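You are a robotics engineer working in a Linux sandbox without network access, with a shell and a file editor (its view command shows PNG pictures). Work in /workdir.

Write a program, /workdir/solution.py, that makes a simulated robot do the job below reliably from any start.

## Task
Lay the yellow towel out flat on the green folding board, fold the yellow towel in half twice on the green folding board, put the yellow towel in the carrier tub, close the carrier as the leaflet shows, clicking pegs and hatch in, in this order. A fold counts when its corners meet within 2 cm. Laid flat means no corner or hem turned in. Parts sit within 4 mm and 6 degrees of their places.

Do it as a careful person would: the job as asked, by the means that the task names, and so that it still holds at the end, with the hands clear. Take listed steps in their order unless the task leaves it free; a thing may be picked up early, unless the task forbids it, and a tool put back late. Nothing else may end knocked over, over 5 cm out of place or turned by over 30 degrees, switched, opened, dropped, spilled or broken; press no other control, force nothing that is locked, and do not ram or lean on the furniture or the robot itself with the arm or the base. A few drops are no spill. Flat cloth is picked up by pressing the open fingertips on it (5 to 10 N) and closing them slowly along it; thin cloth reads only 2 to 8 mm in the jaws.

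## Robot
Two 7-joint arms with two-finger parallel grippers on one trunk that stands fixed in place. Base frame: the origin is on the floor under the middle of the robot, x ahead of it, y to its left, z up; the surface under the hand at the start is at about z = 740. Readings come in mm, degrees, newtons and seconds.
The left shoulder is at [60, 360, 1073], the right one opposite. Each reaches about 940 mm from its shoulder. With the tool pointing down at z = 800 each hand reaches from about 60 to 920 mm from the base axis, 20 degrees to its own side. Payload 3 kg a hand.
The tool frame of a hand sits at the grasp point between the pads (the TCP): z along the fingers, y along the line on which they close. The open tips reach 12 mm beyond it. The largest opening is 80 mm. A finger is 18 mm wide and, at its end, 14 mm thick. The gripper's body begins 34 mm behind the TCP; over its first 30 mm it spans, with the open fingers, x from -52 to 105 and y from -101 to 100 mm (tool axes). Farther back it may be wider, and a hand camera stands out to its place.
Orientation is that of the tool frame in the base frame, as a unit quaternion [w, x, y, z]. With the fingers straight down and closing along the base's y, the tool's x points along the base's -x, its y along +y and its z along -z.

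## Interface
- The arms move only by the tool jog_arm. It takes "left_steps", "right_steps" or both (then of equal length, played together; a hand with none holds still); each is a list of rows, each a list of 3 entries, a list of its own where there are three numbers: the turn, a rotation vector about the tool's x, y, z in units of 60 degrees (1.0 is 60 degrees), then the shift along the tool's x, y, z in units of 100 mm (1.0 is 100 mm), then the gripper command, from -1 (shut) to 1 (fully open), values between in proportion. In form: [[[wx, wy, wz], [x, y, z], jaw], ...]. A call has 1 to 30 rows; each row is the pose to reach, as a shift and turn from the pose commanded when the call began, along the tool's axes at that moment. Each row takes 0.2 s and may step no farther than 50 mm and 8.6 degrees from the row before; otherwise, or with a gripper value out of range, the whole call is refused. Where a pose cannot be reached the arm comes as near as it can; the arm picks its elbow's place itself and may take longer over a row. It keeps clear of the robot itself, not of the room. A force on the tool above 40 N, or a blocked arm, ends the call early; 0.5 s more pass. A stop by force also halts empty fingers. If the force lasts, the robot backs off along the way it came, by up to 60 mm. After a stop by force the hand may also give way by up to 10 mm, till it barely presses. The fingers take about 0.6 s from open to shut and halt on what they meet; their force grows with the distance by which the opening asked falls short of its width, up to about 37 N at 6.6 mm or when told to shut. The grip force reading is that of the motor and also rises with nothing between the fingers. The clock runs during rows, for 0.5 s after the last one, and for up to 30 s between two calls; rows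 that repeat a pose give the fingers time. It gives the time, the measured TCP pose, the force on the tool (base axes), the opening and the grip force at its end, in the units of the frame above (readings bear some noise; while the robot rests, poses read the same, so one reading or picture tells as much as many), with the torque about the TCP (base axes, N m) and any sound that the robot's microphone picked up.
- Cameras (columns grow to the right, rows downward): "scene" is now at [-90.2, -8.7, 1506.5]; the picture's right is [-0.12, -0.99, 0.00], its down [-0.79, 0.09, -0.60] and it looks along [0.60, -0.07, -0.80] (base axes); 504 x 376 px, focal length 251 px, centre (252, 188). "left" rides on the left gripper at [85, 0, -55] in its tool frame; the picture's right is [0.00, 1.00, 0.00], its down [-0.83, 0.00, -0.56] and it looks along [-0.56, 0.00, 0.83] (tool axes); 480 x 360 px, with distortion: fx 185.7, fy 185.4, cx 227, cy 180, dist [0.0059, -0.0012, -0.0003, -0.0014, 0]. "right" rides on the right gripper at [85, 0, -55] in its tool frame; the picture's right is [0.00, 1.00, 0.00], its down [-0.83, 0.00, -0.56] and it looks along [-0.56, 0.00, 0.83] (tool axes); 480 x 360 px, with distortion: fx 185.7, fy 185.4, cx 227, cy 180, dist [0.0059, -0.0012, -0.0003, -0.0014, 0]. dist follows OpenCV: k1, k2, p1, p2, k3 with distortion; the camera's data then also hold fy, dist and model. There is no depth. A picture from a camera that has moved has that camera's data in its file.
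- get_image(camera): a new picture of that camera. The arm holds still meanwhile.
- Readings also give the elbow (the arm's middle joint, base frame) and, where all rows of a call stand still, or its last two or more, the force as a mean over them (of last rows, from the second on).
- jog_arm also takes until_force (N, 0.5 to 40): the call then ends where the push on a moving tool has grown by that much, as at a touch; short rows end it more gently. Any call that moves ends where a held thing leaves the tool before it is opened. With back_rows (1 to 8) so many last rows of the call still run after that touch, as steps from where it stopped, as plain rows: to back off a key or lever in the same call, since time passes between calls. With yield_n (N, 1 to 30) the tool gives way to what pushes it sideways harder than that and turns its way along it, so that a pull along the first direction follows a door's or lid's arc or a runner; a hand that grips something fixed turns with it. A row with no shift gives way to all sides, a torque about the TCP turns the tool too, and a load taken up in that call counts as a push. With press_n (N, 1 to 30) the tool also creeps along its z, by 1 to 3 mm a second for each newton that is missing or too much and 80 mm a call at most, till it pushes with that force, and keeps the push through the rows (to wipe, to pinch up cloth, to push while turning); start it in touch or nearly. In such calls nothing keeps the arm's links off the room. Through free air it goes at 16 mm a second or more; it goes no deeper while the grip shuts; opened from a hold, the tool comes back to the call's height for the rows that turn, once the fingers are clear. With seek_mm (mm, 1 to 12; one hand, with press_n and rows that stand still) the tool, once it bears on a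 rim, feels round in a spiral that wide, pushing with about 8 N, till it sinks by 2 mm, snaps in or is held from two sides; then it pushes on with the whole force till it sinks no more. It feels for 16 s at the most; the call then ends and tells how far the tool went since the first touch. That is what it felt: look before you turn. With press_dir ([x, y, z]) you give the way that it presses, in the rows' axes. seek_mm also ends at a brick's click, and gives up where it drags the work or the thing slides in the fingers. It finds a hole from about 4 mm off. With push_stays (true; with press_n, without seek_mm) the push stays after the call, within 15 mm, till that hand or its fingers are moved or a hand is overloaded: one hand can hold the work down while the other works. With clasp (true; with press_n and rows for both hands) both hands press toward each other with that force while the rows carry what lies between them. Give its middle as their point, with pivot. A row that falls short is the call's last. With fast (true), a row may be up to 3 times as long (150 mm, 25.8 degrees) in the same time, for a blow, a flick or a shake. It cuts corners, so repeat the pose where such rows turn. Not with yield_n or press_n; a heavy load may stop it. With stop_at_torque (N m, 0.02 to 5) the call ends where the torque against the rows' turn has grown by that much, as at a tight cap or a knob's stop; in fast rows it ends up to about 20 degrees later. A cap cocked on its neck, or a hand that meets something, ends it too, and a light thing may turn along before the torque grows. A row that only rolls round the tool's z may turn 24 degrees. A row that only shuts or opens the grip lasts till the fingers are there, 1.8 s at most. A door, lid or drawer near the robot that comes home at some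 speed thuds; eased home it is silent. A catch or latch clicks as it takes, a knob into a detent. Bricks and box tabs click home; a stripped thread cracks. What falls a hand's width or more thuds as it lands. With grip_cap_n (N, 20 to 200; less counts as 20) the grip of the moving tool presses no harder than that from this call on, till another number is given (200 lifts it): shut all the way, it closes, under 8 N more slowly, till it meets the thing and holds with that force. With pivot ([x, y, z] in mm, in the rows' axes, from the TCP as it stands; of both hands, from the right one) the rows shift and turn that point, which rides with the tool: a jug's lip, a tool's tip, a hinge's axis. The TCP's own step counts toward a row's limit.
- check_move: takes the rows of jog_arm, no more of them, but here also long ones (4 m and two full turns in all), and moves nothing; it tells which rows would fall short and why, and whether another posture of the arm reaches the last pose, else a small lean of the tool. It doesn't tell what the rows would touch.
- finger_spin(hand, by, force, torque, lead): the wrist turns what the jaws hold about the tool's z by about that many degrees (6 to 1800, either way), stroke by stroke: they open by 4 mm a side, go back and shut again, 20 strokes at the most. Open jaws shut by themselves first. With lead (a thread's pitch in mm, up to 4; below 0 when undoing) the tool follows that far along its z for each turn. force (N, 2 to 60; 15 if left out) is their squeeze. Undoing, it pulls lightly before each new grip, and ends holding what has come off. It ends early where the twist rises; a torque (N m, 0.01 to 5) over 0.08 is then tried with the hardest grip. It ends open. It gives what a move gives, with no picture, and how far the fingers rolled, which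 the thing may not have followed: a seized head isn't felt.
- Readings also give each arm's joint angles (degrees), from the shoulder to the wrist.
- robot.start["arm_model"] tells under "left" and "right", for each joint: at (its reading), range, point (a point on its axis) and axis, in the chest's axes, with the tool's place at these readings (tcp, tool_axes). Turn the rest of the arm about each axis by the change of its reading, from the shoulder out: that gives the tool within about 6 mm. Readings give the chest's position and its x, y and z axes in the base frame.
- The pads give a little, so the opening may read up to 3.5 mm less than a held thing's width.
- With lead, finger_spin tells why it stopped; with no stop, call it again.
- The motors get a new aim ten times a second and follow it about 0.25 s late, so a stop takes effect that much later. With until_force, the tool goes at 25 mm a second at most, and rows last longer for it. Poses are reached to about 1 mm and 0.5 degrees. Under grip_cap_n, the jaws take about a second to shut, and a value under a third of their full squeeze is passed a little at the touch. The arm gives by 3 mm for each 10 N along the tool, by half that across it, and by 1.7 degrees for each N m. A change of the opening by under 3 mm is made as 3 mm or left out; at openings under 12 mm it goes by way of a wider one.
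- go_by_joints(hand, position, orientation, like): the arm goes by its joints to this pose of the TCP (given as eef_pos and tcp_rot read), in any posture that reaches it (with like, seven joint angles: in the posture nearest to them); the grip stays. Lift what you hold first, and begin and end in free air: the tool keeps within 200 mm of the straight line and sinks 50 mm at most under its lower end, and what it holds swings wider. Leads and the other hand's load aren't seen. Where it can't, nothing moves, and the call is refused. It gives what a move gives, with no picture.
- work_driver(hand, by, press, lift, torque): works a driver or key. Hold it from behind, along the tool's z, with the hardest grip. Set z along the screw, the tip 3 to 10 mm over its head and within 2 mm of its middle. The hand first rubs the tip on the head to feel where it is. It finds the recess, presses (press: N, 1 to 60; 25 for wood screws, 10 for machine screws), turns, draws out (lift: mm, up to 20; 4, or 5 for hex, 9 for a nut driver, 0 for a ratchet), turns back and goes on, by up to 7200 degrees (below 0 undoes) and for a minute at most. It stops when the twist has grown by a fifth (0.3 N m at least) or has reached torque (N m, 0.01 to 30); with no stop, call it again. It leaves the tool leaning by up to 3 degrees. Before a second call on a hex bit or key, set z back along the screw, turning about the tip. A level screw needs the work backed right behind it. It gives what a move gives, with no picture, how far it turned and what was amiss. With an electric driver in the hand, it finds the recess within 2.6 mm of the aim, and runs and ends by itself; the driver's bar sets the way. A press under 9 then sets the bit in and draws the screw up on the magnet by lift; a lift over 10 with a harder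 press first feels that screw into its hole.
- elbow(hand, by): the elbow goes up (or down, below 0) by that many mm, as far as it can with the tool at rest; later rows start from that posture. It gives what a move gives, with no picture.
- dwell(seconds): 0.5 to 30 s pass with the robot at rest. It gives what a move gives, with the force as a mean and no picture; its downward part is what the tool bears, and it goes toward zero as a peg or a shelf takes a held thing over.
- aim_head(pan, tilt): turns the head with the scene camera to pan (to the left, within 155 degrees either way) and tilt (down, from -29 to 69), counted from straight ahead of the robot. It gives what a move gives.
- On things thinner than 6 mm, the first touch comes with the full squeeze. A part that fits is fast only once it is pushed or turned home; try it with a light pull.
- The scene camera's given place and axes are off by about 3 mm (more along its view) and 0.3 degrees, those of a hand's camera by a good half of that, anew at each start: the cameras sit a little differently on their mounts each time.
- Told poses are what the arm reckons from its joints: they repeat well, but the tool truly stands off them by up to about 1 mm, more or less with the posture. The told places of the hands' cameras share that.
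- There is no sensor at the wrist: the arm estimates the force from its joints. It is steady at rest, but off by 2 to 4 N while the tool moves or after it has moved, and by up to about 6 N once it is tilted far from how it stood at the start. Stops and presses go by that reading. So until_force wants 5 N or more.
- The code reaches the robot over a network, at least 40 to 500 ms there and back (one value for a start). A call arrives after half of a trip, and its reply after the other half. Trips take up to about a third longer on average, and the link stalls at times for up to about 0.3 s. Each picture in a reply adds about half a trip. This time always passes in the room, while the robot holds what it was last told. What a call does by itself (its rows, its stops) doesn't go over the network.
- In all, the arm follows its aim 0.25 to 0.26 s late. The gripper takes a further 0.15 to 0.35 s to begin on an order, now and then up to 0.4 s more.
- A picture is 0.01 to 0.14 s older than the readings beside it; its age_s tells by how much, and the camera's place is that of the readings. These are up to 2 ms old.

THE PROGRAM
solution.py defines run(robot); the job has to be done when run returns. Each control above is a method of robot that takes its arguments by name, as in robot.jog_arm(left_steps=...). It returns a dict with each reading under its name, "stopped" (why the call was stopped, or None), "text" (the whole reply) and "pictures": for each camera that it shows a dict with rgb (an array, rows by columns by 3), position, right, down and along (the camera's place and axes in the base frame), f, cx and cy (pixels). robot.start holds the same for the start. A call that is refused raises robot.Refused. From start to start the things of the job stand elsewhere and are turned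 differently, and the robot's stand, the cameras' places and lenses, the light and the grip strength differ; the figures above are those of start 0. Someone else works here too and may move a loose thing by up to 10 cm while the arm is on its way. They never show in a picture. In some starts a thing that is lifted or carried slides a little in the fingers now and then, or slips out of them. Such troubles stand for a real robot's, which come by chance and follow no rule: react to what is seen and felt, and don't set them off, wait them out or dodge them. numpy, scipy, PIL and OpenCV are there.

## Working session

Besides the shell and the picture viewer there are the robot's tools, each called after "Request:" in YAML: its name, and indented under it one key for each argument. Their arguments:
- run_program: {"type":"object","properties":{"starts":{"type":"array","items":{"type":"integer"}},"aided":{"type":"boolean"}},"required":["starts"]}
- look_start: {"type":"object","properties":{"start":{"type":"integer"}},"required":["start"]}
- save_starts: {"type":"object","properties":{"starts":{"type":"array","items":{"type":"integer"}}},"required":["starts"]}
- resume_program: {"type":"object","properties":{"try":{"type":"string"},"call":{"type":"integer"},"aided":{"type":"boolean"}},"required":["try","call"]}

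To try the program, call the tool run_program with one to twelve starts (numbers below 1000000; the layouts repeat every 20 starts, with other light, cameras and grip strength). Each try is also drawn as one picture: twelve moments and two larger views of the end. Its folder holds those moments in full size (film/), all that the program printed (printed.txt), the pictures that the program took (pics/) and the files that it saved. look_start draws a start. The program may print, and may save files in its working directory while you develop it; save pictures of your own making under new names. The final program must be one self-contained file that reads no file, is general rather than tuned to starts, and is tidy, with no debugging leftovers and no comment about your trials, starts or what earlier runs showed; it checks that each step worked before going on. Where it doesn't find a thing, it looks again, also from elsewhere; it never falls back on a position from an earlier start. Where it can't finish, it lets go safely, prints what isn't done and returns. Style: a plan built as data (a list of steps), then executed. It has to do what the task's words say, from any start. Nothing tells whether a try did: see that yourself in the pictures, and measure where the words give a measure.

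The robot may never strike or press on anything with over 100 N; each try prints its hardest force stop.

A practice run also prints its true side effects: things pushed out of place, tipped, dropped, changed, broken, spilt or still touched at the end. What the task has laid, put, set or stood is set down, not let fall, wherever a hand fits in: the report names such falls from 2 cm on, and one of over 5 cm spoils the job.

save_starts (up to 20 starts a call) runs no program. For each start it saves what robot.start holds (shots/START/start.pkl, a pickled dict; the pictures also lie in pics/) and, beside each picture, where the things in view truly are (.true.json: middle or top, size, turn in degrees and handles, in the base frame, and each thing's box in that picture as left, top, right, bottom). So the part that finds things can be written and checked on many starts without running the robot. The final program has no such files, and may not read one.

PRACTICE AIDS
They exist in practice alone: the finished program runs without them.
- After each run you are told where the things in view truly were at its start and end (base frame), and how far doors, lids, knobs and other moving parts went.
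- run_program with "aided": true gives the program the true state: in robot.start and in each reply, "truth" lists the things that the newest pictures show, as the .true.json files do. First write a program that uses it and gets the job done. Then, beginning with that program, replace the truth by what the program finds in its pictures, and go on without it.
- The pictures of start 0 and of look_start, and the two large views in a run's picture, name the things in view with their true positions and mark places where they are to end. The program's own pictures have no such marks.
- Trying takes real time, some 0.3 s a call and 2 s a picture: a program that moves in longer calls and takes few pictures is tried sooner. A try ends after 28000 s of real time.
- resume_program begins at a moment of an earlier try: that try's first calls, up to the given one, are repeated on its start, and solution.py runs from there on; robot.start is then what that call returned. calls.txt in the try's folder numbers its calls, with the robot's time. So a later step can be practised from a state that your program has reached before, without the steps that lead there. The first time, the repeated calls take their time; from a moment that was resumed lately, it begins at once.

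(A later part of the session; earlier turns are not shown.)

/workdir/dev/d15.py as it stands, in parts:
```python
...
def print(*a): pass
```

```bash
cd /workdir; python3 - <<'E'
for s in (394,393,398):
    L=[l.split() for l in open(f'runs/091_start{s}/calls.txt')]
    t=0;out=[]
    for l in L:
        d=float(l[1])-t;t=float(l[1])
        out.append(f"{l[0]}{l[3][0:2].upper() if l[3]!='jog_arm' else ''}:{d:.1f}")
    print(s,' '.join(out[:215]));print()
E
```

```text
394 1GO:2.9 2GO:3.0 3GO:2.9 4GE:0.1 5GO:4.3 6GE:0.0 7GO:4.6 8GO:4.2 9GE:0.1 10GO:4.5 11GO:3.8 12GE:0.1 13GO:2.2 14GE:0.1 15GO:3.7 16GO:2.9 17:1.6 18GO:3.5 19GO:2.8 20:1.2 21:1.4 22:1.8 23:8.2 24:3.4 25:1.8 26:1.8 27:1.5 28GO:2.9 29GO:3.5 30GO:3.2 31GO:2.2 32GE:0.1 33GO:3.8 34GO:3.0 35:1.9 36GO:2.8 37GO:3.4 38:2.1 39:2.4 40:1.8 41:2.2 42:1.4 43:1.7 44GO:2.7 45GO:2.7 46GO:3.1 47GO:2.3 48GE:0.1 49GO:3.2 50:1.2 51:1.2 52:1.8 53:2.8 54:2.1 55:1.7 56GO:2.3 57GE:0.1 58:2.3 59GO:2.4 60:1.4 61:1.1 62:1.9 63:1.6 64:1.4 65:1.6 66:1.6 67GO:2.2 68GE:0.1 69:1.6 70GO:3.3 71:1.2 72:1.3 73GO:3.1 74GO:2.9 75:1.2 76:1.2 77:1.8 78:2.0 79:2.1 80:3.3 81:6.6 82:0.9 83:3.3 84:1.8 85:1.4 86GO:3.1 87GO:3.0 88:1.5 89:1.3 90GO:3.0 91GE:0.1 92:2.1 93GO:3.1 94:1.3 95:1.2 96GO:3.3 97GO:3.1 98:1.2 99:1.2 100:1.8 101:1.4 102:1.4 103:1.5 104GO:3.2 105GO:2.3 106:1.6 107:1.5 108GO:3.1 109GE:0.1 110GO:3.0 111GO:3.0 112:2.3 113GO:3.3 114GE:0.1 115:1.4 116GO:4.4 117:1.2 118:1.4 119:1.8 120:5.2 121:1.6 122:5.4 123:6.9 124:1.8 125:1.1 126GO:2.5 127GO:3.2 128GO:3.0 129GO:2.9 130:1.5 131GE:0.1 132:2.1 133GO:1.6 134:1.2 135:1.2 136:1.8 137:1.2 138:1.4 139:1.6 140:1.5 141GO:1.4 142:1.0 143GE:0.1 144GO:2.8 145GE:0.0 146GO:2.5 147:1.5 148GE:0.1 149:1.8 150:1.1 151GO:2.4 152GO:2.5 153:1.5 154:1.4 155:1.8 156:1.1 157:1.2 158:1.1 159:1.2 160:3.6 161:4.5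 162:3.4 163GE:0.1 164:2.0 165:4.4 166:3.2 167:0.9 168:1.7 169:1.3 170:2.2 171GO:2.5 172GO:2.5 173:1.5 174GE:0.1 175:1.4 176GO:3.0 177:2.0 178GO:3.2 179GE:0.1 180GO:5.3 181GO:2.9 182GE:0.1 183GO:4.2 184GE:0.1 185:2.2 186:2.1 187:1.8 188:3.4 189:2.0 190:1.2 191GO:2.8 192:0.8 193:3.7 194:2.2 195:2.2 196:1.5 197:1.3 198GO:3.5 199GE:0.1 200GO:1.3 201GE:0.1 202GO:3.0 203:1.0 204GE:0.1 205:5.2 206GO:1.0 207:1.2 208GE:0.1 209:1.5 210:2.1 211:1.8 212:2.5 213:2.0 214:1.6 215GO:3.8

393 1GO:2.8 2GO:2.9 3GO:4.0 4GE:0.1 5GO:5.3 6GE:0.1 7GO:4.8 8GO:4.3 9GE:0.2 10GO:5.0 11GO:2.6 12GO:3.2 13GE:0.1 14GO:3.9 15GO:3.2 16:2.2 17GO:3.1 18GO:2.7 19:1.2 20:1.5 21:1.8 22:3.8 23:2.1 24:3.4 25:2.1 26:1.9 27:1.4 28GO:3.7 29GO:3.6 30GO:3.4 31GO:2.5 32GE:0.1 33GO:4.0 34GO:3.2 35:1.5 36GO:2.8 37GO:2.8 38:1.3 39:2.6 40:1.9 41:2.2 42:1.5 43:1.7 44GO:2.7 45GO:2.7 46GO:3.4 47GO:2.5 48GE:0.2 49GO:3.1 50:1.4 51:1.2 52:1.9 53:2.9 54:2.2 55:1.7 56GO:2.3 57GE:0.1 58:2.2 59GO:2.4 60:1.4 61:1.2 62:1.9 63:1.7 64:1.5 65:1.6 66GO:2.9 67GO:3.5 68:1.6 69GO:3.5 70GO:3.2 71GE:0.2 72:2.4 73GO:3.0 74:1.3 75:1.2 76:1.9 77:1.1 78:1.5 79:1.7 80:1.7 81GO:2.1 82GE:0.1 83:2.5 84GO:2.5 85GO:2.3 86:1.3 87:1.4 88GO:2.2 89GO:2.2 90:1.3 91:1.3 92:1.8 93:4.5 94:6.7 95:0.9 96:3.5 97:2.0 98:1.4 99GO:3.4 100GO:3.2 101:2.2 102:1.3 103GO:3.1 104GE:0.2 105:2.3 106GO:3.1 107:1.3 108:1.3 109GO:3.2 110GO:2.3 111:1.3 112:1.3 113:1.9 114:1.4 115:1.5 116:2.4 117GO:2.5 118GO:2.2 119:1.5 120:1.6 121GO:3.0 122GE:0.1 123GO:3.2 124GO:3.2 125:1.5 126GO:3.2 127GE:0.2 128:1.5 129GO:4.6 130:1.2 131:1.5 132:1.9 133:4.7 134:1.6 135:5.5 136:1.9 137:1.8 138:1.4 139GO:2.7 140GO:2.6 141GO:3.2 142GO:3.1 143:0.9 144GE:0.2 145:2.3 146GO:2.4 147:1.3 148:1.3 149:1.8 150:1.5 151:1.5 152:1.7 153:1.6 154GO:1.5 155:1.1 156GE:0.1 157GO:2.1 158GE:0.1 159GO:1.8 160:0.8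 161GE:0.2 162:1.8 163GO:3.1 164:1.8 165:1.9 166:1.8 167:1.6 168:2.3 169:3.1 170:4.5 171:3.4 172GE:0.2 173:2.2 174:4.4 175:3.3 176:0.9 177:1.9 178:1.3 179:1.7 180GO:2.6 181GO:2.7 182:1.9 183GE:0.1 184:1.6 185GO:3.4 186:1.4 187GO:3.1 188GE:0.2 189GO:4.4 190GO:3.4 191GE:0.2 192GO:4.2 193GE:0.2 194:1.4 195:2.3 196:1.9 197:3.2 198:2.2 199:1.2 200GO:3.7 201:0.9 202:4.4 203:1.9 204:1.4 205:1.6 206GO:2.2 207GE:0.2 208GO:1.3 209GE:0.1 210GO:3.7 211:1.1 212GE:0.2 213:6.5 214GO:2.2 215:1.3

398 1GO:3.9 2GO:2.3 3GO:2.9 4GE:0.1 5GO:5.1 6GE:0.2 7GO:4.5 8GO:4.2 9GE:0.1 10GO:4.5 11GO:2.7 12GO:2.5 13GE:0.1 14GO:3.7 15GO:2.6 16:1.4 17GO:3.0 18GO:2.6 19:1.2 20:1.2 21:1.8 22:9.0 23:3.5 24:1.8 25:1.8 26:1.4 27GO:2.8 28GO:3.5 29GO:3.3 30GO:2.5 31GE:0.1 32GO:3.7 33GO:3.1 34:2.0 35GO:2.8 36GO:2.6 37:1.2 38:2.5 39:1.8 40:2.2 41:1.4 42:1.6 43GO:3.5 44GO:3.4 45GO:2.5 46GO:3.1 47GE:0.1 48GO:3.1 49:1.2 50:1.2 51:1.9 52:2.8 53:1.4 54:1.7 55GO:2.3 56GE:0.1 57:2.3 58GO:2.3 59:1.3 60:1.2 61:1.8 62:1.8 63:1.5 64:1.4 65:1.6 66GO:2.2 67GE:0.2 68:2.1 69GO:2.4 70:1.4 71:1.2 72:2.3 73:1.2 74:2.2 75:1.7 76:1.6 77GO:2.2 78GE:0.1 79:1.9 80GO:3.2 81:1.2 82:2.1 83GO:3.1 84GO:3.2 85:1.2 86:1.3 87:1.8 88:3.9 89:7.7 90:6.6 91:0.8 92:6.8 93:1.9 94:1.3 95GO:3.3 96GO:3.1 97:1.3 98:1.3 99GO:3.1 100GE:0.1 101:1.9 102GO:3.0 103:1.4 104:1.2 105GO:3.2 106GO:3.1 107:1.2 108:1.2 109:1.8 110:1.5 111:1.5 112:1.6 113GO:3.1 114GO:3.1 115:1.4 116:1.5 117GO:3.0 118GE:0.2 119GO:3.0 120GO:2.4 121:2.3 122GO:3.4 123GE:0.1 124GO:2.1 125GE:0.2 126:2.1 127GO:4.4 128:1.5 129:1.4 130:1.8 131:4.6 132:1.7 133:5.4 134:2.4 135:1.8 136:1.2 137GO:3.2 138GO:3.2 139GO:2.3 140GO:2.4 141:0.8 142GE:0.1 143:2.0 144GO:1.6 145:1.0 146:1.2 147:1.9 148:1.2 149:1.4 150:1.7 151:1.3 152GO:1.5 153:0.8 154GE:0.1 155GO:2.8 156GE:0.1 157GO:2.5 158:0.8 159GE:0.1 160:1.8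 161:1.4 162GO:2.6 163GO:2.6 164:2.2 165:1.4 166:1.9 167:5.2 168:4.4 169:3.4 170GE:0.2 171:2.1 172:4.4 173:3.2 174:0.8 175:1.9 176:1.3 177:1.5 178GO:2.5 179GO:3.2 180:0.8 181GE:0.1 182:1.6 183GO:3.1 184:2.0 185GO:3.1 186GE:0.1 187GO:5.0 188GO:3.1 189GE:0.1 190GO:3.6 191GE:0.1 192:1.6 193:2.2 194:1.8 195:2.6 196:2.0 197:1.2 198GO:3.1 199:1.2 200:3.7 201:2.2 202:3.2 203:1.8 204:1.4 205:1.4 206GO:3.9 207GE:0.1 208GO:1.2 209GE:0.1 210GO:2.4 211:1.3 212GE:0.1 213:5.4 214GO:1.6 215:1.2
```

```bash
cd /workdir; sed -n 1305,1350p solution.py; cmp solution.py final_v6.py && printf 'def run(robot):\n    print(robot.start["text"][:900])\n' > solution.py
```

```text
    def postures(self, hands, points, closing, opening, **options):
        """Choose the hand and how it faces for work along some points, with the jaws closing that way (or any)."""
        yaws = range(-135, 181, 45) if closing is None else heading(closing) + np.array([-90, 90])
        choices = lattice(yaws, (0, -12, 12, -24, 24))
        turns = [tool(yaw, lean) for yaw, lean in choices]
        courses = [[frame(point, rotation) for point in [points[0] + 45 * Z, *points]] for rotation in turns]
        hand, number, angles = self.hands.choose(hands, courses, opening, np.abs(choices[:, 1]) / 8)
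        self.hands.travel(hand, courses[number][0], angles, opening, **options)
        return hand, turns[number]

    def press(self, poses, force):
        """Put the open fingertips on the cloth."""
        if self.hands.through({hand: [shifted(pose, 4 * Z)] for hand, pose in poses.items()}, step=14):
            raise Trouble('something is in the way above the towel')
        self.hands.follow({hand: [(self.hands.pose(hand), self.hands.grip[hand])] * 6 for hand in poses}, press_n=force)

    def gather(self, paths, force):
        """Shut the jaws along the cloth; a stop on the way only means that the cloth gave."""
        for _ in range(5):
            if not self.hands.follow(paths, press_n=force):
                return
            widest = max(self.hands.opening(hand) for hand in paths)
            for hand, path in paths.items():
                path = [row for row in path if row[1] < widest - 1] or path[-3:]
                paths[hand] = [(shifted(pose, (self.hands.pose(hand) - path[0][0])[2, 3] * Z), opening)
                               for pose, opening in path]

    def pinch(self, poses, force):
        self.press(poses, force)
        openings = [*np.arange(self.hands.grip[next(iter(poses))] - 3.5, 0, -3.5), 0, 0, 0, 0]
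        self.gather({hand: [(self.hands.pose(hand), opening) for opening in openings] for hand in poses}, force)

    def check_hold(self, hands, least):
        if any(self.hands.opening(hand) < least for hand in hands):
            raise Trouble('the towel is not in the jaws')

    def sweep(self, ways):
        """Carry cloth through points, one row for each."""
        stopped = self.hands.follow({hand: [(frame(point, rotation), 0) for point in points]
                                     for hand, (points, rotation) in ways.items()})
        if stopped:
            raise Trouble(f'with the towel, the hand was {stopped}')

    def let_go(self, hands, openings, away=0.0):
        self.hands.jaws(hands, *openings)
        self.hands.through({hand: [shifted(self.hands.pose(hand), away + rise * Z) for rise in (30, 70)]
```

Request:
resume_program:
  try: "091_start394"
  call: 79

```text
start 394: the program ran to its end; ended at 174 s after 0 calls; force stops 0; side effects: carrier towel is still touched; picture: runs/092_start394/film.png
truly, at the start (base frame, mm): yellow towel middle [542.0, 79.0, 764.0], its own corners [[674.0, -58.0, 759.0], [667.0, 247.0, 759.0], [502.0, 112.0, 764.0], [416.0, -52.0, 759.0]], 77% lying open; green folding board top [538.0, 98.0, 756.0], turned 90.0 degrees; carrier tub top [548.0, 428.0, 744.0], turned -90.0 degrees; carrier cover middle [537.0, -267.0, 795.0], turned -94.0 degrees; drinking bottle middle [741.0, 155.0, 757.0], turned -9.0 degrees; cover peg middle [783.0, 55.0, 750.0], turned 1.0 degrees; cover peg middle [735.0, -28.0, 750.0], turned -106.0 degrees; feeding hatch middle [756.0, -188.0, 776.0], turned 86.0 degrees; carrier tub middle [548.0, 428.0, 771.0], turned -90.0 degrees; green folding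 board middle [538.0, 98.0, 748.0], turned -90.0 degrees; peg block middle [735.0, 313.0, 751.0], turned -90.0 degrees; bottle block middle [759.0, -155.0, 757.0], turned -94.0 degrees
truly, at the end (base frame, mm): yellow towel middle [535.0, 73.0, 759.0], its own corners [[648.0, -110.0, 759.0], [656.0, 245.0, 759.0], [424.0, 255.0, 761.0], [418.0, -101.0, 759.0]], 96% lying open; green folding board top [538.0, 98.0, 756.0], turned 90.0 degrees; carrier tub top [548.0, 428.0, 744.0], turned -90.0 degrees; carrier cover middle [537.0, -267.0, 795.0], turned -94.0 degrees; drinking bottle middle [741.0, 155.0, 757.0], turned -9.0 degrees; cover peg middle [783.0, 55.0, 750.0], turned 1.0 degrees; cover peg middle [735.0, -28.0, 750.0], turned -106.0 degrees; feeding hatch middle [756.0, -188.0, 776.0], turned 86.0 degrees; green folding board middle [538.0, 98.0, 748.0], turned -90.0 degrees; carrier tub middle [548.0, 428.0, 771.0], turned -90.0 degrees; peg block middle [735.0, 313.0, 751.0], turned -90.0 degrees; bottle block middle [759.0, -155.0, 757.0], turned -94.0 degrees; leaflet middle [921.0, 78.0, 873.0], turned -89.0 degrees
time: 173.4
left_eef_pos: [536.8, 221.4, 772.8]
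left_tcp_rot: [0.002, 0.714, 0.7, 0.002]
left_contact_force: [0.0, -0.4, 2.0]
left_mean force: [1.07, -0.15, 6.26]
left_wrist_torque: [-0.15, -0.01, 0.0]
left_opening: 14.7
left_gripper_force: 1.4
left_joint angles: [13.0, 26.2, 2.6, 136.3, -4.0, 17.4, -72.1]
left_elbow: [267.0, 308.0, 1320.1]
right_eef_pos: [529.0, -72.5, 773.1]
right_tcp_rot: [0.002, 0.714, 0.7, -0.001]
right_contact_force: [1.6, -0.6, 2.2]
right_mean force: [0.24, -2.17, 6.91]
right_wrist_torque: [-0.06, 0.11, -0.2]
right_opening: 14.7
right_gripper_force: 1.0
right_joint angles: [63.5, 36.4, -29.0, 123.4, 36.0, 28.7, 98.2]
right_elbow: [205.1, -158.0, 1284.8]
left joints allow a turn about the tool's z of: [180.0, -240.0]
right joints allow a turn about the tool's z of: [40.0, -360.0]
chest position: [-0.2, 0.2, 1073.1]
chest axes: [[1.0, 0.0, 0.0001], [0.0, 1.0, 0.0],
```

```bash
cd /workdir; cp final_v6.py solution.py; cmp solution.py runs/091_start394/solution.py && echo restored
```

```text
restored
```

View /workdir/runs/091_start387/film.png

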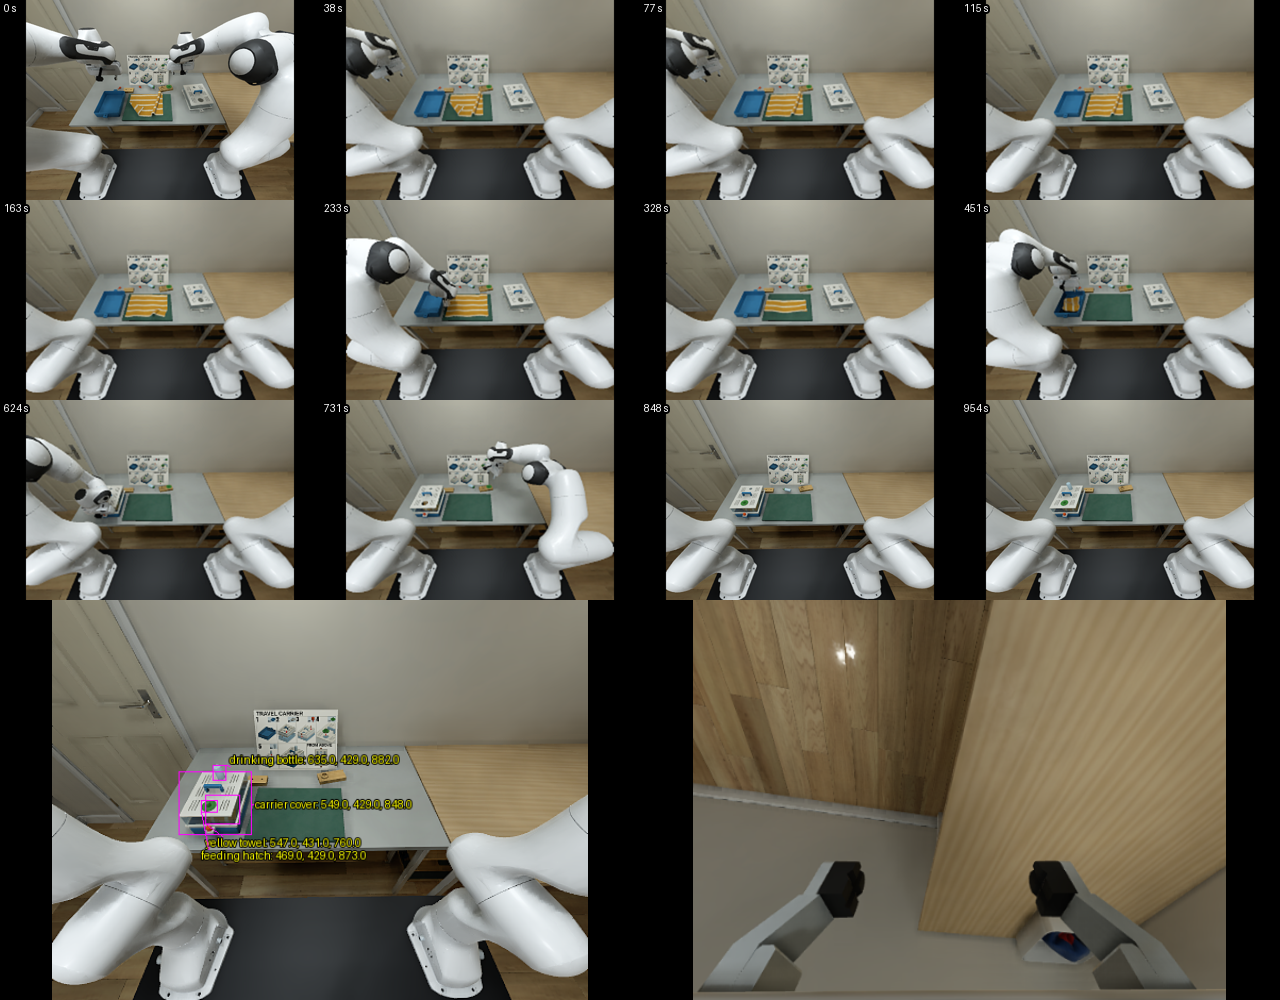

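```bash
cd /workdir; cmp solution.py final_v6.py && cmp solution.py runs/091_start399/solution.py && echo "solution.py is the file that was tried"; python3 -c "import solution; print(callable(solution.run), len(solution.PLAN))"
```

```text
solution.py is the file that was tried
True 15
```

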